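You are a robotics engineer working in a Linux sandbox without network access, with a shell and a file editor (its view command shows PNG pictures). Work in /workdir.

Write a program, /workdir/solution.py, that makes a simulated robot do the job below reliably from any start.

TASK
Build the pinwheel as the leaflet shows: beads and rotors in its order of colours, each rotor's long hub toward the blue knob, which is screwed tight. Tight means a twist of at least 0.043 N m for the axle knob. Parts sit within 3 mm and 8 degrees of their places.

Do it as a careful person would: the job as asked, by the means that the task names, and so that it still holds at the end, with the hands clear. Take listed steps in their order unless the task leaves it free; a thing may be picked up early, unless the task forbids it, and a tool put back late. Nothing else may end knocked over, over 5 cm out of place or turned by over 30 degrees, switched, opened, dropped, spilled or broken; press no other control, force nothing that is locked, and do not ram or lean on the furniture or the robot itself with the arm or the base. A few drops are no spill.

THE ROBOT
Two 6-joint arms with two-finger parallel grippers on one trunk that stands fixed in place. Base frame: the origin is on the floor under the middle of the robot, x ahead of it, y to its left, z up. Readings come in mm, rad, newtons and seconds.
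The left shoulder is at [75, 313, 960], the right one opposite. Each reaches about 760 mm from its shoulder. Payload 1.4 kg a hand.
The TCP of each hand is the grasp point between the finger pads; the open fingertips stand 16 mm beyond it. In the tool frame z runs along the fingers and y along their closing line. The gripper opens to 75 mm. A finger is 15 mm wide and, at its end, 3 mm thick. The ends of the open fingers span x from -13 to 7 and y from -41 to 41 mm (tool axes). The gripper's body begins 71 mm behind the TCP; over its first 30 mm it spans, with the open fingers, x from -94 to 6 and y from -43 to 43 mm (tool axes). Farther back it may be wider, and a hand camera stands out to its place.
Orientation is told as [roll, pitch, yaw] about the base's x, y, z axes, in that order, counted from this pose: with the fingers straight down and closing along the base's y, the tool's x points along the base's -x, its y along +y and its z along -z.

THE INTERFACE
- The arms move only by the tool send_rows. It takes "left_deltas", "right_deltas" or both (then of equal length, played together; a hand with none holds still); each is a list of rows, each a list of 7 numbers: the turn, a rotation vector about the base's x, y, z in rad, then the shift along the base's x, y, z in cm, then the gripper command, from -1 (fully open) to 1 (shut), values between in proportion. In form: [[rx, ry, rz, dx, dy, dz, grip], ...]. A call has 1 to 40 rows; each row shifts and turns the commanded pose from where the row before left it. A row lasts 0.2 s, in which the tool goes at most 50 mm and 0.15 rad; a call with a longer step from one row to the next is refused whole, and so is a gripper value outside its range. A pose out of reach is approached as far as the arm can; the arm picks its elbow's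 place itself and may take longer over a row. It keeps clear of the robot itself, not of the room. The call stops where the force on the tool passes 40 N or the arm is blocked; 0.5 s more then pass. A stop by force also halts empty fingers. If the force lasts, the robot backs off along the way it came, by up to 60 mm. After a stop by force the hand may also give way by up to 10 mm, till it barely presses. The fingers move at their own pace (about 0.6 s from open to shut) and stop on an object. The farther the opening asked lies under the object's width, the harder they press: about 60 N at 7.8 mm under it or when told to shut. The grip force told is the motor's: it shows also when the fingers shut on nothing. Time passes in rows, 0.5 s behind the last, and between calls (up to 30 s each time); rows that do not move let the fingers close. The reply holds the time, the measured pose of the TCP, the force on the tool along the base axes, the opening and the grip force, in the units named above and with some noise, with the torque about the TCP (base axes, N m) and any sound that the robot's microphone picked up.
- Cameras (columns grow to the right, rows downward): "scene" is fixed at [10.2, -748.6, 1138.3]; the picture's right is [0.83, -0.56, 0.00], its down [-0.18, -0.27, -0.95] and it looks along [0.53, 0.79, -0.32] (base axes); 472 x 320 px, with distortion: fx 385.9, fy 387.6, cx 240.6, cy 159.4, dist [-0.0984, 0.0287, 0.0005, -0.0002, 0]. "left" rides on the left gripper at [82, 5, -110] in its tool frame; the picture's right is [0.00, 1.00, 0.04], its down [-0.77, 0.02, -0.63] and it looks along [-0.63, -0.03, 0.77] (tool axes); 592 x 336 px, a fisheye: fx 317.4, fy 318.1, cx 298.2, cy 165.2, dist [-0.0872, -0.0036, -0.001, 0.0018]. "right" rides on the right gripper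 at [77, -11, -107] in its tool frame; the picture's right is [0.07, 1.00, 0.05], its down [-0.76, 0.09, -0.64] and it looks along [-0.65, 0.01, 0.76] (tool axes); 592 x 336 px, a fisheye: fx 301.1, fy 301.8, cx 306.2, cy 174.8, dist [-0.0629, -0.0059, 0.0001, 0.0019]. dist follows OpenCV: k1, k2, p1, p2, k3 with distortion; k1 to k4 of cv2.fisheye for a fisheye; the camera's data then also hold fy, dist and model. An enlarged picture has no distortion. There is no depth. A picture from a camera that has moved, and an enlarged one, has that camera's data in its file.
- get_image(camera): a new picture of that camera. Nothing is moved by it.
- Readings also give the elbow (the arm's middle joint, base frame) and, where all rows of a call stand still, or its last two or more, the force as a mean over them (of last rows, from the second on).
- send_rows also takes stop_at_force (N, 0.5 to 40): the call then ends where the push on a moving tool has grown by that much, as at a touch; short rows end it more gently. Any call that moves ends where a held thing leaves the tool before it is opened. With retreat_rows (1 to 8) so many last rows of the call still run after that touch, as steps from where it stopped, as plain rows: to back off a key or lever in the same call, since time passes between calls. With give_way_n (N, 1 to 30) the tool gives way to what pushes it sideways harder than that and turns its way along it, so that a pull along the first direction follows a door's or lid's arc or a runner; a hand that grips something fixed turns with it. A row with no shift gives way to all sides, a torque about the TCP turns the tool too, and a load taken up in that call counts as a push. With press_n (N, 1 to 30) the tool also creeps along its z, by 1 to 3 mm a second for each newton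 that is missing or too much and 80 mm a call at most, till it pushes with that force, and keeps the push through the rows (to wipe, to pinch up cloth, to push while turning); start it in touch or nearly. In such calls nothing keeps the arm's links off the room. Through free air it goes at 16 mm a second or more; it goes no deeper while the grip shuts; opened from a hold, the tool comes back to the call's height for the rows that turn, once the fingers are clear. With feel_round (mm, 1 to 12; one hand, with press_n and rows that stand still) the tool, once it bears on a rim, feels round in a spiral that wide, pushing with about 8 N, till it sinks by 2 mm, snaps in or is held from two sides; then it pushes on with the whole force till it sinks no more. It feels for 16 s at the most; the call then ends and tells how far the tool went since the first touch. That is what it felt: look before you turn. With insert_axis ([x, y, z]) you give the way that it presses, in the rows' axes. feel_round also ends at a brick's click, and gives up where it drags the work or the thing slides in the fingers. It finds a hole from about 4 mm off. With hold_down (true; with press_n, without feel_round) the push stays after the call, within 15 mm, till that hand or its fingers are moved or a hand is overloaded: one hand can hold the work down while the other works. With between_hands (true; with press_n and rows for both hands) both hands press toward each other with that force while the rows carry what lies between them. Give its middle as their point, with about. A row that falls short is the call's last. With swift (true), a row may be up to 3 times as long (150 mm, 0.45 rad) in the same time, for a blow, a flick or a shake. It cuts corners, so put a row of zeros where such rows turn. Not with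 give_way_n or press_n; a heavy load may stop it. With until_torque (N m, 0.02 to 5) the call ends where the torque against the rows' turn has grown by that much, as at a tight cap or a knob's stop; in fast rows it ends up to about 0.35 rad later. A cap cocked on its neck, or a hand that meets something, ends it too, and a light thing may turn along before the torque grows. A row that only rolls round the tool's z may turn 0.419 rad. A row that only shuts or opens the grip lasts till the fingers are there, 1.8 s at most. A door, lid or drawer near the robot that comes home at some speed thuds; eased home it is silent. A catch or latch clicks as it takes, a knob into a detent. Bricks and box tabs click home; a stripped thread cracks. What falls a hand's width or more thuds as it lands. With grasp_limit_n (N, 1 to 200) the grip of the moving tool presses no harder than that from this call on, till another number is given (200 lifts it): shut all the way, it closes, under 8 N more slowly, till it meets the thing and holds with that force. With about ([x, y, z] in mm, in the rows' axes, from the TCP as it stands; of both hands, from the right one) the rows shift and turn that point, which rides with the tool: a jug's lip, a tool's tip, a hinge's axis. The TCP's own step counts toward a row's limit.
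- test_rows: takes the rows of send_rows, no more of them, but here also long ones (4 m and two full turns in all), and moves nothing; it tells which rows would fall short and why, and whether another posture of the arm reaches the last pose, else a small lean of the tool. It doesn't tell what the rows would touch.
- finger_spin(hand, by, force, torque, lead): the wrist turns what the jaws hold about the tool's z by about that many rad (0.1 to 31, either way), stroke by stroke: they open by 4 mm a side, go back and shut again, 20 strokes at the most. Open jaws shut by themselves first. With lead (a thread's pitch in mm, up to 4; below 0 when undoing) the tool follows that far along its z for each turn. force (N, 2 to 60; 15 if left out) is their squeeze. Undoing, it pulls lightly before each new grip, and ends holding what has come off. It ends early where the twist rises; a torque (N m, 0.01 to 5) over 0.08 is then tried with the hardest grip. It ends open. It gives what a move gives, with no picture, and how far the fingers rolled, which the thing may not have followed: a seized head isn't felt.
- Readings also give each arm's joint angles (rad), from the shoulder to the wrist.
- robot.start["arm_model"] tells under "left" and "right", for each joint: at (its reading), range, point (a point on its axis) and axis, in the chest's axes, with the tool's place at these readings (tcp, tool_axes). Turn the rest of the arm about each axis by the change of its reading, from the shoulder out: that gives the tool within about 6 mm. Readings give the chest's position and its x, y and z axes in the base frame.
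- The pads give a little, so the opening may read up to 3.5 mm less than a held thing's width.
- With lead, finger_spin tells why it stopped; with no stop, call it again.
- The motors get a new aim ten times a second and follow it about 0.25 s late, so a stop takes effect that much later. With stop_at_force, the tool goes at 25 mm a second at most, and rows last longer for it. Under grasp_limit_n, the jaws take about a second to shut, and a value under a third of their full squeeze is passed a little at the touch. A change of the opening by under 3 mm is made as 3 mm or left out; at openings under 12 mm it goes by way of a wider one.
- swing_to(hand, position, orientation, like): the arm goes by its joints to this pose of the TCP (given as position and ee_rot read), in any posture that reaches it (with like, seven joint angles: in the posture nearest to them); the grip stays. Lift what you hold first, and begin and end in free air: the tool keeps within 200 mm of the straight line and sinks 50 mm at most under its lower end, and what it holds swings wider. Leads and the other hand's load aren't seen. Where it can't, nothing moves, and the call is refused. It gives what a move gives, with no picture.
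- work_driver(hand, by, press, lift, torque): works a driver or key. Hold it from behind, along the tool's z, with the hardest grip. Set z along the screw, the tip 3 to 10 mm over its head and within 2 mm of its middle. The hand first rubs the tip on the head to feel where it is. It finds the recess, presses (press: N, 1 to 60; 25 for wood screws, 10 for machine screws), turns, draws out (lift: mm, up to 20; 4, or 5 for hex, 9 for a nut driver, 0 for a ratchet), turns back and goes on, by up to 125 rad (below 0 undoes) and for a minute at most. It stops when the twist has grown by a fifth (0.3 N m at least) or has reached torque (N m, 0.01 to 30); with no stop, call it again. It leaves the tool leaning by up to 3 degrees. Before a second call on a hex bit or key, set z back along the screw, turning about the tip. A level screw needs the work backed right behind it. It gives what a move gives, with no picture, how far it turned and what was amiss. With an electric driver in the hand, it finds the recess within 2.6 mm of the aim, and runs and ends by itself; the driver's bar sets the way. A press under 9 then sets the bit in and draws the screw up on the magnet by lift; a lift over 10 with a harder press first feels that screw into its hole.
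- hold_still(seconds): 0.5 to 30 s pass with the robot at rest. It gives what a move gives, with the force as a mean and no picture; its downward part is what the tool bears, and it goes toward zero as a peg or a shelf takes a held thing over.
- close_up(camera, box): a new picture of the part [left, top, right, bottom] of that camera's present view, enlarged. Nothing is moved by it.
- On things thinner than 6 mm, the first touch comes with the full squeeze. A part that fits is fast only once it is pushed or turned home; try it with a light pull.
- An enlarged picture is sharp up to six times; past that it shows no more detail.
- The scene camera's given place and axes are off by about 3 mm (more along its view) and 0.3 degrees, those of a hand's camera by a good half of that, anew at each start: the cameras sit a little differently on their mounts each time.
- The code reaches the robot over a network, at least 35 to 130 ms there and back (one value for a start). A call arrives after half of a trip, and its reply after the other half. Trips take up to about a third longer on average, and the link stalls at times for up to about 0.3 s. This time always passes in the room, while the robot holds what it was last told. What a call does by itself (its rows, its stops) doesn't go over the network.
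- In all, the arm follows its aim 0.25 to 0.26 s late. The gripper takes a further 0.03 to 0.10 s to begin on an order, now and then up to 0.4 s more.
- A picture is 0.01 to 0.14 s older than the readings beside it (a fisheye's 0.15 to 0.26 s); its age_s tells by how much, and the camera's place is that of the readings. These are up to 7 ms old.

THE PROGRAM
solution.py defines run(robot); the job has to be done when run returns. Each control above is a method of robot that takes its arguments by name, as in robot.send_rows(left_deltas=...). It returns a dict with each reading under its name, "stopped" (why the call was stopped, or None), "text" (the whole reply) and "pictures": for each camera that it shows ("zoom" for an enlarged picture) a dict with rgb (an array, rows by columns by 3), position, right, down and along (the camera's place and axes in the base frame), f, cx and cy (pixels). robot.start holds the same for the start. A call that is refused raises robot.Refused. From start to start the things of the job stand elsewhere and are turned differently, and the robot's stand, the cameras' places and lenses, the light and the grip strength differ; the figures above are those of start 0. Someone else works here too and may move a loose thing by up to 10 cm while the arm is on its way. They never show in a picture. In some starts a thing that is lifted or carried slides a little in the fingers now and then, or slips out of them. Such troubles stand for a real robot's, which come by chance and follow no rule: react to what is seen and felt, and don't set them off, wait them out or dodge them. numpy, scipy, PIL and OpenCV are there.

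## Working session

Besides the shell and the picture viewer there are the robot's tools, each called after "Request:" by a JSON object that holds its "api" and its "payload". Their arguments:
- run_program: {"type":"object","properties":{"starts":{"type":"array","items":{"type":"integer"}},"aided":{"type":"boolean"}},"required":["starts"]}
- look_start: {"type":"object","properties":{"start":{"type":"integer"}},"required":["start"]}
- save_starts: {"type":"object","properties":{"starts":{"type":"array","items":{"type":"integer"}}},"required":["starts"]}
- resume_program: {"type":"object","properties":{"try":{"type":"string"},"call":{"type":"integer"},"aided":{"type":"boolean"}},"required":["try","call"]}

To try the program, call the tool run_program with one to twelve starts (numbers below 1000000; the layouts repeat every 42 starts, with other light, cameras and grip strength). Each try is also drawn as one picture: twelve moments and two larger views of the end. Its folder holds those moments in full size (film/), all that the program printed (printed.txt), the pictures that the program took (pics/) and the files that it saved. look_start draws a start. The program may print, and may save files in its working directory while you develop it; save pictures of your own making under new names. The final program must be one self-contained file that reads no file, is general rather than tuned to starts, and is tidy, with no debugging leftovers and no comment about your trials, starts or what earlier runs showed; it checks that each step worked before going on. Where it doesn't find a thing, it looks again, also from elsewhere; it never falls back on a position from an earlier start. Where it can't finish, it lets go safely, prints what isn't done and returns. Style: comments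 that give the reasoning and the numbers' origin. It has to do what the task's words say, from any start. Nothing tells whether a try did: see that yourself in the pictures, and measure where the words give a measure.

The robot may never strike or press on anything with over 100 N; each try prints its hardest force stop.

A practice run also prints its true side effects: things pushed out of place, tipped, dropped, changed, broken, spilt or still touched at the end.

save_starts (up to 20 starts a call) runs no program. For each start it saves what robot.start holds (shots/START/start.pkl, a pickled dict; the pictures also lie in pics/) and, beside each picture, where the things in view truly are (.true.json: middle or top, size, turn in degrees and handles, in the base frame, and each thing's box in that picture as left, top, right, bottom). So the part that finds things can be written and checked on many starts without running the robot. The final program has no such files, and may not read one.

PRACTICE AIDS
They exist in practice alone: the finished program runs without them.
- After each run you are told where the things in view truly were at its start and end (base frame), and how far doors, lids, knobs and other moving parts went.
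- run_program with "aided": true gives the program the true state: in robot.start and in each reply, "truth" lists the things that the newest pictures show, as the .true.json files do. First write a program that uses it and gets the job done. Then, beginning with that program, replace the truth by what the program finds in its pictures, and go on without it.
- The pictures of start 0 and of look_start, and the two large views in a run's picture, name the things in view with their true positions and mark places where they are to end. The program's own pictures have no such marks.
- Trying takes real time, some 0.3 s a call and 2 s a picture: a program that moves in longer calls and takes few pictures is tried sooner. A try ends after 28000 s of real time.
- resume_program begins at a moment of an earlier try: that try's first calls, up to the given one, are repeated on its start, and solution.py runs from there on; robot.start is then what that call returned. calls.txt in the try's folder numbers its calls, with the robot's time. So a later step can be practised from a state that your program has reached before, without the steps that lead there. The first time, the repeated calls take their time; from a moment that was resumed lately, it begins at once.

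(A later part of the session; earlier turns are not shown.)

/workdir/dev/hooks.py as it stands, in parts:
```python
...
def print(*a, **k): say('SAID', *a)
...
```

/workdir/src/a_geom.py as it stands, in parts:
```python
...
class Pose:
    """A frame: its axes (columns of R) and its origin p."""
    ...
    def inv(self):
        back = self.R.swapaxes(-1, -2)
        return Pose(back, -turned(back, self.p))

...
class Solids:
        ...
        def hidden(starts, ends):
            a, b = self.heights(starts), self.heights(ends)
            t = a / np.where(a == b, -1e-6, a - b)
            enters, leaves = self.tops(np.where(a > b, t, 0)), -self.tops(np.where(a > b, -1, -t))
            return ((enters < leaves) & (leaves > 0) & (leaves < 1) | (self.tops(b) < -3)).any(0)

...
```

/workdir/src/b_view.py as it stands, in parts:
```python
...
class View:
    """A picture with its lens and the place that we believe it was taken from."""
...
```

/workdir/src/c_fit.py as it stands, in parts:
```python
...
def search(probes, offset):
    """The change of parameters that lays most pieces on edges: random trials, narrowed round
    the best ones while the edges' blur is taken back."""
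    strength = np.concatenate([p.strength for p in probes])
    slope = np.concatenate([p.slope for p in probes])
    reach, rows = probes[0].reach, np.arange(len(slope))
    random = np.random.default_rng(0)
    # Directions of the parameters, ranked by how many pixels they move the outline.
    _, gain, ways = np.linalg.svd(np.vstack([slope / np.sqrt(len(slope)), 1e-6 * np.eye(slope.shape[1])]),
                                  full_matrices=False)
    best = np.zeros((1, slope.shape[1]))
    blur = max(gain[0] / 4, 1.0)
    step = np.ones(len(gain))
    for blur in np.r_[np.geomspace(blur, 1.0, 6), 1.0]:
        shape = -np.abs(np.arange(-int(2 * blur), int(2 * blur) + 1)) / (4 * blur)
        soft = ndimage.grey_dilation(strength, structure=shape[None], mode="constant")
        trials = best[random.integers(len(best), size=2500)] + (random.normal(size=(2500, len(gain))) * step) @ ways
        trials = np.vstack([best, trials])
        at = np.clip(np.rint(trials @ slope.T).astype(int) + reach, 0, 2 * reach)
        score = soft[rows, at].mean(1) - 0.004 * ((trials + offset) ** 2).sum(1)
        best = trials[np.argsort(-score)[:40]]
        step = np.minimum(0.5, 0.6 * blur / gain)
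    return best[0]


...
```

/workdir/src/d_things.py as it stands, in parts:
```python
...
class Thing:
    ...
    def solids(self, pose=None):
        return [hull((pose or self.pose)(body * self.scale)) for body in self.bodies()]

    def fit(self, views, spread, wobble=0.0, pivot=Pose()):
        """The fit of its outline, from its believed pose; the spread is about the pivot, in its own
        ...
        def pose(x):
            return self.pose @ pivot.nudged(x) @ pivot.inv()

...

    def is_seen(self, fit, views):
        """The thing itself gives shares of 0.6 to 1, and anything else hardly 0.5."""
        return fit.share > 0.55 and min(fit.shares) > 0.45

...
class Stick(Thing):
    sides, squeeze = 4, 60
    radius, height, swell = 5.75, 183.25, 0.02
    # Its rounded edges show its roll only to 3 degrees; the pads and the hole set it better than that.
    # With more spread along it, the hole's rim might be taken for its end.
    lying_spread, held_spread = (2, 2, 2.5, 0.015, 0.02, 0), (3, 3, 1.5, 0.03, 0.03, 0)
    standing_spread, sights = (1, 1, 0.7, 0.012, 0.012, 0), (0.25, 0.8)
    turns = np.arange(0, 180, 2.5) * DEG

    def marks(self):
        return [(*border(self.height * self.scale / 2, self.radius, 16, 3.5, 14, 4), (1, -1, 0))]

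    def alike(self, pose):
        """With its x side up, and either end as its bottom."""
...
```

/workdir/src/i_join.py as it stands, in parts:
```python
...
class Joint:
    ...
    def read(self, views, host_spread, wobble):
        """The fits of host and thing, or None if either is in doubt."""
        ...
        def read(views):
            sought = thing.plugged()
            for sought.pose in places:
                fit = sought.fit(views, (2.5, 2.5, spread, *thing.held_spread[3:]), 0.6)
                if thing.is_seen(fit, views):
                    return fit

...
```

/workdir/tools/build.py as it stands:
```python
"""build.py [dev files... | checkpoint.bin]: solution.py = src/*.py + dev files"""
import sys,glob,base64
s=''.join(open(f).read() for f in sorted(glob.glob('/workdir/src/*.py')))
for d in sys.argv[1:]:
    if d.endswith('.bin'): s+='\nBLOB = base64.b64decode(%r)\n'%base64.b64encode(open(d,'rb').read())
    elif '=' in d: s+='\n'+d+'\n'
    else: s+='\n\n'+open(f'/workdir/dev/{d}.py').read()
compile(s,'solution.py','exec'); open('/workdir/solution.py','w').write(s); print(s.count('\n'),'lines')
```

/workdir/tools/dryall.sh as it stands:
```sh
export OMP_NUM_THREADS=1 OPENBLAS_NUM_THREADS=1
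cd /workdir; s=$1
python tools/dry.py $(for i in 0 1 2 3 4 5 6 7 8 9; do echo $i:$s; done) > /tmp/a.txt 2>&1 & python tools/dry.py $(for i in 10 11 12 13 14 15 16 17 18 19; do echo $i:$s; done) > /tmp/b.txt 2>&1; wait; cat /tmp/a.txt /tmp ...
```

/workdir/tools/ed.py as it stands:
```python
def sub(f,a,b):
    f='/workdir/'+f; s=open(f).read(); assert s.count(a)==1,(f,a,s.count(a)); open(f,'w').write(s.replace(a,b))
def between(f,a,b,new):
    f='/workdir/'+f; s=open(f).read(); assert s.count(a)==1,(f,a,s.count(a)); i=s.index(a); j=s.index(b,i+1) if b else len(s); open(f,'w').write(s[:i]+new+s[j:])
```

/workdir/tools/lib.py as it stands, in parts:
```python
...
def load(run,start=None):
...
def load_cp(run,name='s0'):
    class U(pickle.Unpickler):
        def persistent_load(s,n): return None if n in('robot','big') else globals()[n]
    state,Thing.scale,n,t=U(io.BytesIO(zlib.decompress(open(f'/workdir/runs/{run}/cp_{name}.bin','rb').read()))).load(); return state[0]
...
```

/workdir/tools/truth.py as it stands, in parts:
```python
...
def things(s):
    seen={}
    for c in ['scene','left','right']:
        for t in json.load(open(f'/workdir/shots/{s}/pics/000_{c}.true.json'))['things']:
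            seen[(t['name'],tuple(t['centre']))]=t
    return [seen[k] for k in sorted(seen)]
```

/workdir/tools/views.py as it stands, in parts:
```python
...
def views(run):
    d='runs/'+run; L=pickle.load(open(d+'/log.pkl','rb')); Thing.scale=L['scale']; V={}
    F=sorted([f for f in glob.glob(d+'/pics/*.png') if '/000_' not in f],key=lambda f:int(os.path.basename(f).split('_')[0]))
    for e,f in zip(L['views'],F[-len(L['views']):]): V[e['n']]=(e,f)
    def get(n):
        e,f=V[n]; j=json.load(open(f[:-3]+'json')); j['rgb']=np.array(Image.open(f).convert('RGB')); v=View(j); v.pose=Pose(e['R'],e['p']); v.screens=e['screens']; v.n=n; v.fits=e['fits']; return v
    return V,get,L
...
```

```bash
cd /workdir && cat src/e_arm.py src/f_room.py
```

```text
# ---------------------------------------------------------------- an arm
# Link lengths and joint ranges are those of robot.start["arm_model"]. The joints here are the
# turn of the base, three pitches, and the wrist's swing and roll, counted alike for both arms.

LOW = np.array([-2.5, -1.535, 0.3, -1.535, -1.535, -2.059])
HIGH = np.array([2.5, 2.059, 3.054, 1.535, 1.535, 2.059])
SHOULDER, UPPER_ARM, FOREARM, KNUCKLE = (20, 0, 40.9), (0, 0, 264), (245, 0, 60), (74, 0, 0)
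TOOL = Pose(rot(Y, np.pi / 2), (166.2, 0, -44.1))   # in the frame of the roll joint

# Measured with the cameras, per joint: how far a link bends under its load (rad per N m), the
# play of the gears, and how far friction keeps the motor behind its aim (rad).
SAG = np.array([0, 0.55, 1.1, 4.5, 14, 0]) / 1000
PLAY = np.array([2.6, 1, 0, 0.7, 1.3, 1]) / 1000
LAG = np.array([0.7, 3.5, 3.5, 14, 11, 11]) / 1000
MOST_LAG = np.array([15, 25, 30, 60, 40, 40]) / 1000        # the most that a free motor rests off its aim
STIFFNESS = np.array([400, 350, 500, 10.5, 10.5, 10.5])     # N m per rad between aim and motor, from the force readings

# The finger on the +y side, from its pad outwards, as measured with the other hand's camera.
FINGER = np.array([(6.5, 0, 16), (-6, 0, 16), (6.5, 3, 16), (-6, 3, 16), (6.5, 22, -49), (6.5, 0, -66), (6.5, 22, -66),
                   (-75, 0, -52), (-75, 22, -52), (-92, 0, -66), (-92, 22, -66)])

FELL_SHORT = "it fell short"


def links(q):
    """Frames of the upper arm, forearm, knuckle and tool, from the arm's base."""
    q = np.asarray(q, float)
    upper = Pose(rot(Z, q[..., 0])) @ Pose(rot(Y, q[..., 1]), SHOULDER)
    fore = upper @ Pose(rot(Y, q[..., 2] - np.pi / 2), UPPER_ARM)
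    knuckle = fore @ Pose(rot(Y, q[..., 3]), FOREARM)
    return upper, fore, knuckle, knuckle @ Pose(rot(Z, q[..., 4]) @ rot(X, q[..., 5]), KNUCKLE) @ TOOL


def joints_for(tool):
    """The inverse of links, with the elbow up; out of reach, the elbow comes out straight."""
    wrist = tool @ TOOL.inv()
    yaw = heading(wrist.p)
    wrist = Pose(rot(Z, -yaw)) @ wrist
    pitch = np.arctan2(-wrist.x[..., 2], wrist.x[..., 0])
    r = wrist.p[..., 0] - SHOULDER[0] - KNUCKLE[0] * np.cos(pitch)
    z = wrist.p[..., 2] - SHOULDER[2] + KNUCKLE[0] * np.sin(pitch)
    a, b = norm(UPPER_ARM), norm(FOREARM)
    bend = np.arccos(np.clip((r * r + z * z - a * a - b * b) / (2 * a * b), -1, 1))
    shoulder = np.arctan2(r, z) - np.arctan2(b * np.sin(bend), a + b * np.cos(bend))
    elbow = bend + np.arctan2(FOREARM[2], FOREARM[0])
    return np.stack([yaw, shoulder, elbow, wrap(pitch - shoulder - elbow + np.pi / 2),
                     np.arcsin(np.clip(wrist.x[..., 1], -1, 1)), np.arctan2(-wrist.z[..., 1], wrist.y[..., 1])], -1)


def sag(q):
    """How far the arm's own weight bends each joint; masses (kg) are estimates for such an arm."""
    upper, fore, knuckle, tool = links(q)
    wrist = knuckle(KNUCKLE)
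    masses = (1.47, (upper.p + fore.p) / 2), (0.98, (fore.p + knuckle.p) / 2), (0.87, knuckle((64, 0, 0))), \
        (0.6, tool((-44, 0, -85)))
    axes = (upper.p, upper.y), (fore.p, upper.y), (knuckle.p, upper.y), (wrist, knuckle.z)
    load = np.zeros(np.shape(q))
    for j, (point, axis) in enumerate(axes):
        load[..., j + 1] = sum(dot(np.cross(at - point, -9.81e-3 * mass * Z), axis) for mass, at in masses[j:])
    return SAG * load


def rod(a, b, radius, n):
    return np.c_[np.linspace(a, b, n), np.linspace(*np.broadcast_to(radius, 2), n)]


class Arm:
    """One arm. Poses and joints are true ones, as far as the calibration knows them, unless
    they are called read or aimed: those are in the robot's own, uncorrected terms."""

    def __init__(self, robot, side):
        start, model = robot.start, robot.start["arm_model"][side]
        chest = Pose(np.transpose(start["chest axes"]), start["chest position"])
        self.robot, self.side = robot, side
        self.stand = Pose(p=chest(model["point"][0]))
        self.outward = np.sign(self.stand.p[1])
        self.rest = np.array([0, 0, 1.5, 1.3, 0, 0])    # hand high over the table's edge
        self.lens = View(start["pictures"][side])
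        tool = chest @ Pose(rot(rotvec(np.transpose(model["tool_axes"]))), model["tcp"])
        self.told_mount = tool.inv() @ self.lens.told
        self.read = self.aim = joints_for(self.stand.inv() @ tool)
        self.slack = np.zeros(6)    # on which side of its play each gear lies, -1 to 1
        self.bias = np.zeros(6)     # what the motors lack on top of LAG
        self.load = np.zeros(6)     # the joints' torques in a push, N m
        self.opening = self.width = start[side + "_gripper_width"]
        self.held = self.grasp = None   # the thing in the fingers, and its pose in the tool's frame
        self.trail = []             # the last postures that it has passed
        self.set_errors(np.zeros(17))

    def set_errors(self, errors):
        self.base = self.stand.nudged(errors[:6])
        self.mount = self.told_mount.nudged(errors[6:12])
        self.offset = np.r_[0, errors[12:]]

    def true(self, read, slack):
        return read + self.offset + sag(read) - PLAY * slack

    def tool(self, q):
        return self.base @ links(q)[3]

    def joints(self, tool):
        return joints_for(self.base.inv() @ tool)

    def levers(self, q, point):
        """How a point of the tool's frame moves with each joint, mm per rad."""
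        moved = self.tool(q + 1e-4 * np.eye(7, 6, -1))(point)
        return (moved[1:] - moved[0]) / 1e-4

    def leeway(self, q):
        """How far the joint nearest to an end of its range is from it."""
        return np.minimum(q - self.offset - LOW, HIGH - q + self.offset).min(-1)

    q = property(lambda self: self.true(self.read, self.slack) - SAG * self.load)
    pose = property(lambda self: self.tool(self.q))

    # ------------------------------------------------------------ its body

    def balls(self, q, width, load=None):
        """Balls (x, y, z, radius) that cover the arm; load is points that ride with the tool."""
        upper, fore, knuckle, tool = (self.base @ link for link in links(q))
        finger = np.vstack([rod((4.5, 1.7, 14), (-5, 1.7, 14), 2, 4), rod((3.5, 2.7, 7), (-10, 2.7, 7), 3, 4),
                            rod((2, 4.5, -3), (-17, 4.5, -3), 5, 3), rod((0, 7, -18), (-29, 7, -18), 8, 3),
                            rod((-2, 11, -36), (-44, 11, -36), 12, 3), rod((-4, 14, -60), (-82, 14, -60), 15, 5)])
        finger[:, 1] += width / 2
        plate = np.c_[corners((-76, -36, -80), (-12, 36, -80))[::2], np.full(4, 22)]
        plate = np.vstack([plate, rod((-80, 0, -80), (-8, 0, -80), 17, 2)])
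        hand = np.vstack([finger, finger * [1, -1, 1, 1], plate, rod((-44, 0, -102), (-44, 0, -170), (42, 36), 3),
                          rod((0, 0, -118), self.mount.p - 8 * self.mount.z, (12, 20), 5)]
                         + ([] if load is None else [np.c_[load, np.zeros(len(load))]]))
        parts = ((tool, hand), (knuckle, np.array([(0, 0, 0, 48), (40, 0, 45, 38), (74, 0, 60, 42)])),
                 (fore, np.vstack([(0, 0, 0, 55), rod((50, 0, 58), (200, 0, 60), 40, 4)])),
                 (upper, rod((0, 0, 150), (0, 0, 210), 45, 2)))
        return np.concatenate([frame(b[:, :3]) for frame, b in parts], -2), np.concatenate([b[:, 3] for _, b in parts])

    def screens(self, tool):
        """The fingers and the hand, as solids that block a view."""
        finger = FINGER + Y * self.width / 2
        bodies = finger, finger * [1, -1, 1], corners((-94, -45, -85), (6, 45, -66)), drum(30, -190, -85) - 44 * X
        return [hull(tool(body)) for body in bodies]

    def bulk(self):
        """What blocks the other camera's view: the hand, and this camera on its bracket."""
        camera, root = self.mount(corners((-13, -13, -24), (13, 13, 2))), corners((0, -5, -123), (5, 5, -113))
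        return self.screens(self.pose) + [hull(self.pose(np.vstack([camera, root])))]

    # ------------------------------------------------------------ moving

    def take(self, reply):
        tool = Pose(Rotation.from_euler("xyz", reply[self.side + "_ee_rot"]).as_matrix() @ rot(Y, np.pi),
                    reply[self.side + "_position"])
        read = joints_for(self.stand.inv() @ tool)
        self.slack = np.clip(self.slack + (read - self.read) / 0.004, -1, 1)
        self.read, self.width = read, reply[self.side + "_gripper_width"]
        self.moment, self.posture = np.array(reply[self.side + "_moment"]), list(reply[self.side + "_joint angles"])
        if self.held:
            self.held.pose = self.pose @ self.grasp

    def free_joints(self):
        """Rows don't move an arm that has been pushed past the end of a joint's range; a swing does."""
        self.aim = np.clip(self.aim, LOW + 0.01, HIGH - 0.01)
        tool = self.stand @ links(self.aim)[3]
        angles = Rotation.from_matrix(tool.R @ rot(Y, np.pi)).as_euler("xyz")
        self.take(self.robot.swing_to(hand=self.side, position=tool.p.tolist(), orientation=angles.tolist(), like=self.posture))

    def send(self, aims, **options):
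        """One row for each set of aimed joints. Tells why the robot stopped, if it did."""
        if np.maximum(LOW - self.aim, self.aim - HIGH).max() > 0.01:
            self.free_joints()
        poses = links(np.vstack([self.aim, np.clip(aims, LOW, HIGH)]))[3]
        poses.p = poses.p.round(1)  # the robot rounds each shift so, and the errors would add up
        steps = poses[:-1].step_to(poses[1:])
        rows = np.c_[steps[:, 3:], steps[:, :3] / 10, np.full(len(steps), np.clip(1 - self.opening / 37.5, -1, 1))]
        for i in range(0, len(rows), 40):
            reply = self.robot.send_rows(**{self.side + "_deltas": rows[i:i + 40].tolist()}, **options)
            self.take(reply)
            stopped = reply["stopped"] or (FELL_SHORT if "out of reach" in reply["text"] else None)
            # After either the robot mostly aims at where it is.
            self.aim = self.read if stopped else np.clip(aims[:i + 40][-1], LOW, HIGH)
            if self.held and self.width < self.held.width - 7:
                thing, self.held = self.held, None
                raise Lost(f"the {thing} slipped out of the fingers")
            if stopped:
                return stopped

    def follow(self, path, pace=1.0, free=True, **options):
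        """Along a path of joints, eased in and out, at that share of the top speed. Each motor is
        aimed ahead by its friction; free moves tell how well that worked."""
        path = np.vstack([self.q, path])
        path = np.vstack([np.linspace(a, b, 12, endpoint=False) for a, b in zip(path, path[1:])] + [path[-1]])
        tool = links(path)[3]
        steps = tool[:-1].step_to(tool[1:])
        rows = np.max([norm(steps[:, :3]) / 36, norm(steps[:, 3:]) / 0.1, np.abs(np.diff(path, axis=0)).max(1) / 0.1], 0)
        time = np.r_[0, np.cumsum(rows + 1e-9)] / pace
        speed = np.r_[0.3, 0.7, np.ones(int(time[-1]) - 1), 0.7, 0.3] if time[-1] > 2 else np.ones(int(time[-1]) + 1)
        at = np.r_[0, np.cumsum(speed)] / speed.sum() * time[-1]
        path = np.transpose([np.interp(at, time, joint) for joint in path.T])
        wanted = path - self.offset - sag(path - self.offset)
        aims, way, slack = [], np.zeros(6), self.slack
        for before, after in zip(wanted, wanted[1:]):
            way = np.clip(way + (after - before) / 0.002, -1, 1)
            slack = np.clip(slack + (after - before) / (0.004 - PLAY), -1, 1)
            aims.append(after + PLAY * slack + LAG * way + self.bias)
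        self.load = np.zeros(6)
        stopped = self.send(self.eased(aims), **options)
        if free and not stopped:
            self.bias += 0.3 * np.clip(wanted[-1] + PLAY * slack - self.read, -0.02, 0.02)
            if (np.abs(self.aim - self.read) > MOST_LAG).any():     # the robot's aim isn't where we took it to be
                self.aim, self.bias = self.read + LAG * way, np.zeros(6)
        return stopped

    def eased(self, aims):
        """After a hard push the aim lies far from the arm; this leads back to it in short rows."""
        n = int(np.abs(aims[0] - self.aim).sum() / 0.08)
        return np.vstack([np.linspace(self.aim, aims[0], n + 2)[1:-1], aims])

    def slide(self, tool, pace=0.3, free=True, **options):
        """In a straight line to this pose."""
        pose = self.pose
        return self.follow(self.joints(pose.stepped(np.outer(np.arange(1, 7) / 6, pose.step_to(tool)))), pace, free, **options)

    def nudge(self, point, to, pace=0.2, free=True, **options):
        """Takes a point of the tool's frame to a place by the three big joints alone: the wrist's
        joints stick and slip, so they are best left standing in fine work."""
        q = self.q
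        for _ in range(3):
            q[:3] += np.linalg.solve(self.levers(q, point)[:3].T, to - self.tool(q)(point))
        return self.follow(q, pace, free, **options)

    def creep(self, point, shifts):
        """Like nudge, but by a row for each shift from the present aim, so that the friction stays
        taken up as it is."""
        steps = np.linalg.solve(self.levers(self.q, point)[:3].T, shifts.T).T
        return self.send(self.aim + np.c_[steps, 0 * steps])

    def settle(self, tool, point=(0, 0, 0), within=1.0, turn=1.2 * DEG):
        for _ in range(6):
            if norm(self.pose.step_to(tool)[3:]) > turn:
                self.slide(tool)
                turn *= 1.3
            elif norm(self.pose(point) - tool(point)) > within:
                self.nudge(point, tool(point))
            else:
                break

    def lean(self, tool, point, force):
        """Aims each motor beyond this pose by what it takes to put that force on the point. Just
        aiming deeper would fold the soft wrist instead."""
        q = self.joints(tool)
        self.load = self.levers(q, point) @ force / 1000
        bend = self.load / STIFFNESS
        aim = q - (self.q - self.read) + bend + LAG * np.tanh(bend / LAG) + self.bias
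        return self.send(np.linspace(self.aim, aim, int(np.abs(aim - self.aim).sum() / 0.04) + 3)[1:])

    def grip(self, opening, **options):
        self.opening = opening
        self.send([self.aim], **options)

    # ------------------------------------------------------------ its camera

    def sees(self, points, margin):
        """Which of these points, in its camera's axes, are in the picture and not behind its own fingers."""
        inside = self.lens.inside(self.lens.project(points, Pose()), margin)
        return inside & ~Solids(self.screens(self.mount.inv())).hide(np.zeros(3), points)

    def picture(self, around=None, margin=6):
        """The whole view, or a close-up that takes in the given points."""
        time.sleep(0.4)     # pictures are up to 0.26 s old, and must show the arm at rest
        if around is None:
            view = View(self.robot.get_image(camera=self.side)["pictures"][self.side])
        else:
            u = self.lens.project(around, self.pose @ self.mount)
            # Close-ups are square, and six times is as sharp as they get.
            half = np.clip(np.ptp(u, axis=0).max() / 2 + margin, self.lens.size[0] / 12, self.lens.size[1] / 2)
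            middle = np.clip((u.min(0) + u.max(0)) / 2, half, self.lens.size - half)
            box = np.rint(np.r_[middle - half, middle + half]).astype(int).tolist()
            view = View(self.robot.close_up(camera=self.side, box=box)["pictures"]["zoom"])
        view.arm, view.slack = self, self.slack
        view.read = joints_for(self.stand.inv() @ view.told @ self.told_mount.inv())
        self.place(view)
        return view

    def place(self, view):
        tool = self.tool(self.true(view.read, view.slack))
        view.pose, view.screens = tool @ self.mount, self.screens(tool)


# ---------------------------------------------------------------- keeping clear

class Room:
    """The two arms and all that is known to stand round them."""

    def __init__(self, robot):
        self.left, self.right = self.arms = Arm(robot, "left"), Arm(robot, "right")
        self.unknown = []   # space in which things may be that we don't know of
        self.table = 0.0    # its height
        self.things = []
        self.built = []     # those of the things that make up the pinwheel so far

    def other(self, arm):
        return self.left if arm is self.right else self.right

    def holder(self):
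        return next((arm for arm in self.arms if arm.held), None)

    def move_built(self, part, pose):
        """Gives a part of the pinwheel its new pose; the parts that came after it go along."""
        move, part.pose = pose @ part.pose.inv(), pose
        for thing in self.built[self.built.index(part) + 1:]:
            thing.pose = move @ thing.pose

    def frame(self):
        """The robot's own beam, mast and shoulders, as the cameras show them."""
        middle = (self.left.stand.p + self.right.stand.p) / 2
        return ([hull(middle + corners((-160, -450, -900), (102, 450, -62))), hull(middle + corners((-190, -60, -70), (-72, 60, 800)))]
                + [hull(arm.base(drum(55, -65, 80))) for arm in self.arms])

    def all(self, kind):
        return [thing for thing in self.things if isinstance(thing, kind)]

    def floor(self, points):
        """The height of the table or tray under the points."""
        return self.table + Tray.floor * np.any([tray.holds(points) for tray in self.all(Tray)], 0)

    def layer(self, height):
        """The table and all that is up to so high over it, as a solid."""
        return hull(corners((150, -2000, -50), (2000, 2000, self.table + height)))

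    def elbow_room(self, arm):
        """How far from the robot's middle its side is surely free of walls. The table reaches at
        least 580 mm to either side of the foot, and a little beyond whatever lies on it."""
        return max((arm.outward * t.pose.p[1] + (580 if isinstance(t, Foot) else 90) for t in self.things), default=600)

    def solids(self, without=()):
        walls = [hull(corners((-900, self.elbow_room(arm), 0), (2000, 2000, 2000)) * [1, arm.outward, 1]) for arm in self.arms]
        # The table is put a little low, so that fingertips right over it still count as clear.
        return self.frame() + walls + [self.layer(-7)] + [s for t in self.things if t not in without for s in t.solids()]

    def gauge(self, arm, without=(), width=None):
        """A function that tells how clear the arm is at given joints. With a width, it is for
        close work with the fingers that far apart; without, it is for travel as things are now,
        and also minds the load, the other arm and the space kept free for the unknown."""
        travel, other = width is None, self.other(arm)
        solids = Solids(self.solids((arm.held, *without)) + (self.unknown if travel else []))
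        theirs, their_radii = other.balls(other.q, other.width)
        load = outline_points(arm.held, arm.grasp) if travel and arm.held else None

        def clearance(q):
            balls, radii = arm.balls(q, arm.width if travel else width, load)
            gap = solids.distance(balls)
            if travel:
                apart = in_chunks(lambda some: (cdist(some, theirs) - their_radii).min(1), 2000, balls.reshape(-1, 3))
                gap = np.minimum(gap, apart.reshape(gap.shape))
            return (gap - radii).min(-1)
        return clearance

    def route(self, arm, goal, margin):
        """Joints to pass on the way to the goal: straight, or by postures drawn at random. Near
        ends that lie in tight places the margin is let down to what those have."""
        clearance, start = self.gauge(arm), arm.q
        ends = np.array([start, goal])
        at_ends, end_places = clearance(ends), arm.tool(ends).p
        if arm.leeway(goal) < 0 or at_ends[1] < -8:
            raise NoWay(f"the {arm.side} arm can't take that pose")

        def clear(a, b):
            a, b = np.broadcast_arrays(a, b)
            left = np.arange(len(a))
            for shares in ([0.5], [0.1, 0.25, 0.75, 0.9], np.linspace(0.01, 0.99, int(norm(b - a).max() / 0.04) + 2)):
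                if len(left):
                    q = (a[left, None] + np.reshape(shares, (-1, 1)) * (b - a)[left, None]).reshape(-1, 6)
                    need = (np.minimum(0.7 * at_ends, at_ends - 2) + 0.1 * norm(arm.tool(q).p[:, None] - end_places)).min(1)
                    left = left[(clearance(q) > np.minimum(need, 0.8 * margin)).reshape(len(left), -1).all(1)]
                    left = left if len(shares) == 1 else left[:30]
            return left

        def length(path):
            return norm(np.diff(path, axis=0)).sum()

        if len(clear([start], [goal])):
            return [goal]
        out, back = trees = [[start]], [[goal]]     # clear paths from either end
        for via in arm.trail[::-1]:                 # the way that it came in by may be the only way out
            out += [out[-1] + [via] for _ in clear(out[-1][-1:], [via])]
        for wide in (0.25, 0.4, 0.7, 0.3, 0.7, 0.5, 0.7):
            vias = start + np.clip(RANDOM.uniform(-0.3, 1.3, (400, 1)), 0, 1) * (goal - start)
            vias += wide * RANDOM.normal([0, -0.6, -0.4, 0, 0, 0], [0.6, 0.7, 0.7, 1, 0.7, 0.7], vias.shape)
            vias = vias[(clearance(vias) > margin) & (arm.leeway(vias) > 0.05)]
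            vias = vias[np.argsort(norm(vias - start) + norm(vias - goal))]
            for tree in trees if len(vias) else ():
                tips = np.array([path[-1] for path in tree])
                nearest = (cdist(vias, tips) + [length(path) / 2 for path in tree]).argmin(1)
                tree += [tree[nearest[i]] + [vias[i]] for i in clear(tips[nearest], vias)]
            pairs = sorted(itertools.product(out, back), key=lambda two: norm(two[0][-1] - two[1][-1]))[:900]
            pairs.sort(key=lambda two: length(two[0] + two[1][::-1]))
            for i in clear([a[-1] for a, _ in pairs], [b[-1] for _, b in pairs]):
                return pairs[i][0][1:] + pairs[i][1][::-1]
        raise NoWay(f"no clear way for the {arm.side} arm")

    def go(self, arm, goal, margin=20):
        """Rows fall short where the robot finds the arm too near itself. A step into the open frees it."""
        for _ in range(4):
            if np.abs(goal - arm.q).max() < 0.03:
                return
            path = self.route(arm, goal, margin)
            arm.trail = arm.trail[-10:] + path
            stopped = arm.follow(path, 0.8 if arm.held else 1.0)
            if stopped != FELL_SHORT:
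                break
            there, steps = np.abs(goal - arm.q).max() < 0.05, RANDOM.normal(arm.q, 0.015, (300, 6))
            arm.follow(steps[self.gauge(arm)(steps).argmax()], 0.4)
            if there:
                return
        if stopped:
            raise (NoWay if stopped == FELL_SHORT else Trouble)(f"the {arm.side} arm was stopped: {stopped}")

    def rest(self):
        """The arm that is nearer to its rest goes first, and so makes way for the other."""
        for arm in sorted(self.arms, key=lambda arm: abs(arm.q[0] - arm.rest[0])):
            self.go(arm, arm.rest)

    def make_way(self, arm):
        """This arm may have narrowed the gap that the other one came through."""
        other = self.other(arm)
        if self.go_to_first(other, [other.rest]) is None:
            if not arm.held:
                self.go_to_first(arm, [arm.rest], 10)
            self.go(other, other.rest, 7)

    def go_to_first(self, arm, goals, margin=20):
        """To the first of a few goals that there is a way to; tells which, or None."""
        for i, goal in enumerate(goals[:4]):
            try:
                self.go(arm, goal, margin)
                return i
            except NoWay:
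                continue

    def viewpoints(self, arm, points, ways, distances, without=()):
        """Joints at which the arm's camera sees all the points from those ways and distances,
        with the indices of the ways that they belong to."""
        n, middle = len(ways), (points.min(0) + points.max(0)) / 2
        # The fingers fill the lower half of the picture, so the points go into the upper one.
        spot = unit(np.c_[RANDOM.uniform(-0.45, 0.45, n), RANDOM.uniform(-0.4, 0.05, n), np.ones(n)])
        camera = Pose(rot(ways, RANDOM.uniform(-np.pi, np.pi, n)) @ turn_onto(spot, -ways), middle + ways * distances[:, None])
        q = arm.joints(camera @ arm.mount.inv())
        i = np.flatnonzero((arm.leeway(q) > 0.06) & (q[:, 2] > 55 * DEG))
        i = i[arm.sees(camera[i].inv()(points), 12).all(1)]
        other = self.other(arm)
        i = i[~Solids(self.solids(without) + other.bulk()).hide(camera.p[i, None], points).any(1)]
        return q[i], i

    def look_from(self, arm, points, way, cone, distance, without=(), margin=20):
        """Takes the camera to where it sees the points from about this way and distance, if it can.
        It strays by up to three times the cone's angle, and goes farther off, where it has to."""
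        n = 8000
        stray, farther = 3 * RANDOM.uniform(size=n) ** 1.5, RANDOM.uniform(size=n) ** 2
        ways = turned(rot(unit(np.cross(way, RANDOM.normal(size=(n, 3)))), cone * stray), unit(way))
        q, i = self.viewpoints(arm, points, ways, distance * (1 + 1.5 * farther), without)
        q = q[np.argsort(0.6 * norm(q - arm.q) + stray[i] ** 2 + 3 * farther[i])[:600]]
        return len(q) > 0 and self.go_to_first(arm, q[self.gauge(arm)(q) > margin], margin) is not None

    def picture(self, arm, around=None, without=(), margin=6):
        view, other = arm.picture(around, margin), self.other(arm)
        view.screens += other.bulk() + [s for t in self.things if t not in without for s in t.solids()]
        return view


def outline_points(thing, pose):
    """A thing's corners, and points between them on its long sides."""
    points = thing.points(Pose())
    middle = points.mean(0)
    shares = np.linspace(1, 0, int(norm(points - middle).max() / 15) + 1, endpoint=False)
    return pose(np.vstack([middle + share * (points - middle) for share in shares]))
```

```bash
cd /workdir && python - <<'EOF'
exec(open('/workdir/tools/ed.py').read())
sub('src/d_things.py', "    # With more spread along it, the hole's rim might be taken for its end.\n", "")
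sub('src/d_things.py', '''    def is_seen(self, fit, views):
        """Where it has been pushed''', '''    def fit(self, views, spread, *more):
        """Where it hovers over the foot, the hole's rim or the wood's grain may pass for its end.
        A fit that starts higher up then has fewer misses."""
        fits = [super().fit(views, spread, *more)]
        if spread is self.held_spread and not views[0].hidden(self.pose(-6 * Z)):
            fits.append(Thing.fit(Stick(self.pose @ Pose(p=4 * Z)), views, spread, *more))
        return max(fits, key=lambda fit: fit.share)

    def is_seen(self, fit, views):
        """Where it has been pushed''')
sub('src/c_fit.py', "        score = soft[rows, at].mean(1) - 0.004", "        score = soft[rows, at].sum(1) / max(len(rows), 1) - 0.004")
EOF
cat > /tmp/t11.py <<'EOF'
exec(open('/workdir/tools/lib.py').read())
run='056_start168'; d='/workdir/runs/'+run
L=pickle.load(open(d+'/log.pkl','rb')); room=load_cp(run,'s0'); foot=room.things[0]
F=sorted([f for f in glob.glob(d+'/pics/*.png') if '/000_' not in f],key=lambda f:int(os.path.basename(f).split('_')[0]))
for ns,up in ((193,196),5),((184,),-3),((187,),0):
    V=[]
    for e,f in zip(L['views'],F):
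        if e['n'] in ns:
            j=json.load(open(f[:-3]+'json')); j['rgb']=np.array(Image.open(f).convert('RGB')); v=View(j); v.pose=Pose(e['R'],e['p']); v.screens=e['screens']+foot.solids(); V.append(v); P=Pose(*e['fits']['wooden stick'][:2])
    s=Stick(P@Pose(p=up*Z)); f=s.fit(V,s.held_spread,0.2); print(ns,V[0].hidden(s.pose(-6*Z)),foot.pose.inv()(s.pose.p),foot.pose.inv()(f.pose.p),f.shares)
EOF
python /tmp/t11.py; bash tools/dryall.sh 0; tail -25 /tmp/dry0.txt | cut -c1-160
```

```text
(193, 196) False [ 0.67 -0.65  4.46] [ 0.05 -0.81  8.78] [np.float64(0.5555555555555556), np.float64(1.0)]
(184,) True [ 1.02  2.35 -3.65] [-0.73  2.64 -3.64] [np.float64(1.0)]
(187,) True [ 4.59 -0.53 -0.28] [ 3.72  1.67 -0.01] [np.float64(0.9565217391304348)]
    mount(room,thing,host,depth); room.built.append(thing)
    ~~~~~^^^^^^^^^^^^^^^^^^^^^^^
  File "/workdir/src/k_build.py", line 67, in mount
    return join(room, thing, host, depth * Thing.scale)
  File "/workdir/src/k_build.py", line 54, in join
    arm = fetch(room, thing, choice_at(room, host, thing, spins, depth))
  File "/workdir/src/h_handle.py", line 156, in fetch
    return pick(room, thing, here, there)[0]
           ~~~~^^^^^^^^^^^^^^^^^^^^^^^^^^
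  File "/workdir/tools/dry.py", line 42, in pick
    NEXT[0]=thing; r=_pick(room,thing,a,b); LOG.append('%s%.1f'%(r[0].side[0],a.to(b))); return r
                     ~~~~~^^^^^^^^^^^^^^^^
  File "/workdir/src/h_handle.py", line 117, in pick
    if look_at(room, arm, thing, wider):
       ~~~~~~~^^^^^^^^^^^^^^^^^^^^^^^^^
  File "/workdir/src/h_handle.py", line 78, in look_at
    if thing.is_seen(fit, views):
       ~~~~~~~~~~~~~^^^^^^^^^^^^
  File "/workdir/src/d_things.py", line 272, in is_seen
    return super().is_seen(fit, views) and all(f.score * f.count < fit.score * fit.count for f in farther)
                                           ~~~^^^^^^^^^^^^^^^^^^^^^^^^^^^^^^^^^^^^^^^^^^^^^^^^^^^^^^^^^^^^
  File "/workdir/src/d_things.py", line 272, in <genexpr>
    return super().is_seen(fit, views) and all(f.score * f.count < fit.score * fit.count for f in farther)
                                               ^^^^^^^
AttributeError: 'FF' object has no attribute 'score'. Did you mean: 'share'?
```

```bash
cd /workdir && grep -n "is_seen\|FF" tools/dry.py | cut -c1-220; cat tools/dryall.sh
```

```text
49:class FF: pass
51:    f=FF(); f.pose=self.pose; f.share=1; f.shares=[1]*len(views); f.shifts=[np.zeros(3)]*len(views); f.x=np.zeros(9); f.spread=np.zeros(9); f.views=views; return f
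52:Thing.fit=_fit; Turned.is_seen=Thing.is_seen
export OMP_NUM_THREADS=1 OPENBLAS_NUM_THREADS=1
cd /workdir; s=$1
python tools/dry.py $(for i in 0 1 2 3 4 5 6 7 8 9; do echo $i:$s; done) > /tmp/a.txt 2>&1 & python tools/dry.py $(for i in 10 11 12 13 14 15 16 17 18 19; do echo $i:$s; done) > /tmp/b.txt 2>&1; wait; cat /tmp/a.txt /tmp/b.txt > /tmp/dry$s.txt
```

```bash
cd /workdir && sed -i 's/Turned.is_seen=Thing.is_seen/Stick.is_seen=Turned.is_seen=Thing.is_seen/' tools/dry.py && timeout 570 bash tools/dryall.sh 0; cat /tmp/dry0.txt | cut -c1-170 | tail -24
```

```text
    ~~~~~~~~~~~^^^^^^^
  File "/workdir/src/i_join.py", line 264, in put_on
    self.enter(0.6, go_on)
    ~~~~~~~~~~^^^^^^^^^^^^
  File "/workdir/src/i_join.py", line 158, in enter
    self.measure()
    ~~~~~~~~~~~~^^
  File "/workdir/src/i_join.py", line 91, in measure
    fits = self.study(self.host.standing_spread)
  File "/workdir/src/i_join.py", line 83, in study
    fits = from_two_sides(self.room, self.eye, self.goal, self.thing.sights, focus, [self.thing, self.host],
                          self.pictures, lambda views: self.read(views, host_spread, 0.6))
  File "/workdir/src/i_join.py", line 38, in from_two_sides
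    result = norm(np.cross(way, other_way)) > 0.4 and read(views + other_views)
                                                      ~~~~^^^^^^^^^^^^^^^^^^^^^
  File "/workdir/src/i_join.py", line 84, in <lambda>
    self.pictures, lambda views: self.read(views, host_spread, 0.6))
                                 ~~~~~~~~~^^^^^^^^^^^^^^^^^^^^^^^^^
  File "/workdir/src/i_join.py", line 74, in read
    thing = self.thing.fit(close, self.thing.held_spread, wobble / 3)
  File "/workdir/src/d_things.py", line 264, in fit
    if spread is self.held_spread and not views[0].hidden(self.pose(-6 * Z)):
                                          ^^^^^^^^^^^^^^^
AttributeError: 'FV' object has no attribute 'hidden'
```

```bash
cd /workdir && sed -i 's/^Thing.fit=_fit;/Stick.fit=Thing.fit=_fit;/' tools/dry.py && timeout 575 bash tools/dryall.sh 0; cat /tmp/a.txt /tmp/b.txt | cut -c1-150 | tail -24
```

```text
0 0 [577.  -6.] ok 34s |sti l1.7 l1.8 |bea l4.4 |bea l4.4 |bea l3.8 |blo l1.1 r3.4 |spa l1.2 r3.2 |rot r3.3 |rot r3.1 |rot r2.9 |spa l3.7 r4.4 |kno r3
1 0 [411. -30.] ok 31s |sti l1.8 |bea l2.2 |bea l2.4 |bea l2.6 |blo r3.0 |spa l11.5 r4.1 |rot r2.9 |rot r2.9 |rot r2.9 |spa l6.2 |kno r3.0 arc -70 70
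2 0 [418. -98.] ok 32s |sti r1.8 |bea l3.1 |bea l2.7 |bea r2.3 |blo r3.2 |spa r12.8 r2.9 |rot r2.3 |rot r2.3 |rot r2.4 |spa r5.5 |kno r1.3 r3.8 arc -2
3 0 [527. -79.] ok 29s |sti r2.4 |bea l2.9 |bea l2.8 |bea l3.0 |blo l1.0 r3.4 |spa l4.8 |rot r2.9 |rot r2.5 |rot r2.5 |spa r4.7 |kno r3.5 arc -59 95
4 0 [524.  51.] ok 35s |sti l2.8 |bea l2.7 |bea l2.5 |bea l2.3 |blo l2.9 r4.2 |spa l1.3 r2.8 |rot r3.7 |rot r2.2 |rot r2.3 |spa l1.2 r4.0 |kno r4.2 ar
5 0 [485.  85.] ok 32s |sti l3.2 |bea l2.2 |bea l2.3 |bea l2.3 |blo l3.8 r4.8 |spa l1.0 r2.9 |rot r2.8 |rot r2.2 |rot r2.1 |spa l1.2 r3.8 |kno r3.4 r2
6 0 [ 553. -158.] ok 32s |sti r1.9 r1.7 |bea l1.6 r2.4 |bea l0.9 r2.6 |bea l1.0 r2.5 |blo r3.0 |spa l5.0 |rot r3.4 |rot r3.3 |rot r3.4 |spa r5.0 |kno 
7 0 [587. -46.] ok 34s |sti l3.4 |bea l4.8 |bea l4.2 |bea r3.1 |blo l10.0 |spa l3.0 |rot r0.8 l2.4 |rot r0.7 l2.5 |rot l4.6 |spa l18.2 |kno r1.3 l2.7 
8 0 [ 571. -159.] ok 33s |sti r1.8 r1.7 |bea r4.1 |bea l1.0 r3.1 |bea l0.8 r2.8 |blo r3.4 |spa r3.2 |rot r2.7 |rot r2.5 |rot r2.5 |spa r4.6 |kno r3.2 
9 0 [560. -10.] ok 35s |sti l2.3 |bea l3.5 |bea l3.3 |bea l3.3 |blo l0.9 r2.9 |spa l1.1 r3.2 |rot r3.0 |rot r2.7 |rot r2.7 |spa l7.0 r4.2 |kno r3.0 ar
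10 0 [465. -66.] ok 34s |sti l1.8 |bea l3.0 |bea l2.6 |bea l3.1 |blo r3.8 |spa l1.5 r3.3 |rot r2.7 |rot r3.1 |rot r2.9 |spa l1.9 r4.2 |kno r1.5 r2.9 a
11 0 [ 475. -106.] ok 29s |sti l3.3 |bea l5.5 |bea l2.9 |bea r2.3 |blo l0.9 r2.9 |spa r4.0 |rot r2.4 |rot r2.4 |rot r2.6 |spa r5.3 |kno r3.2 arc -45 5
12 0 [ 379. -117.] ok 35s |sti r1.8 |bea r2.4 |bea l2.6 |bea l2.4 |blo r3.8 |spa l3.0 |rot r2.3 l4.2 |rot r1.2 l3.0 |rot r1.1 l2.6 |spa l4.4 |kno r1.1
13 0 [459. -72.] ok 30s |sti l2.1 |bea l3.3 |bea l2.7 |bea l3.2 |blo l0.9 r2.3 |spa l3.7 |rot r3.0 |rot r2.9 |rot r3.1 |spa l3.1 r4.3 |kno r1.5 r3.5 a
14 0 [399. -72.] ok 26s |sti r1.6 |bea l2.3 |bea l2.3 |bea l2.7 |blo r3.0 |spa l1.1 r3.9 |rot r3.0 |rot r2.7 |rot r2.7 |spa r5.5 |kno r6.8 arc -40 65
15 0 [ 451. -118.] ok 24s |sti r2.5 |bea l2.7 |bea l3.1 |bea l2.9 |blo r2.6 |spa l4.7 |rot r3.6 |rot r3.6 |rot r3.4 |spa l5.2 |kno r1.4 r3.3 arc -35 7
16 0 [478.   0.] ok 30s |sti l1.6 |bea l2.3 |bea l2.3 |bea l2.9 |blo l0.9 r3.0 |spa l1.1 r3.0 |rot r2.3 |rot r2.3 |rot r2.3 |spa r5.0 |kno r4.4 arc -4
17 0 [503.  67.] ok 29s |sti l2.8 |bea l2.6 |bea l2.4 |bea l2.3 |blo l3.2 |spa r4.9 |rot r2.7 |rot r2.5 |rot r2.5 |spa l1.1 r4.2 |kno r6.2 arc -35 59
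18 0 [512.  55.] ok 34s |sti l2.2 |bea l2.3 |bea l3.1 |bea l2.8 |blo l2.4 r7.1 |spa r4.5 |rot r2.7 |rot r2.4 |rot r2.5 |spa r5.2 |kno r1.3 r2.8 arc -4
19 0 [461.  12.] ok 39s |sti l2.6 |bea l2.2 |bea l2.3 |bea l2.3 |blo l1.0 r2.5 |spa l1.3 r2.7 |rot r2.5 |rot r2.2 |rot r2.2 |spa l1.2 r4.0 |kno r3.6 a
```

```bash
cd /workdir && python tools/build.py hooks full && wc -l solution.py && df -h /workdir | tail -1
```

```text
2433 lines
2433 solution.py
/dev/vda        252G   12G   70G  15% /
```

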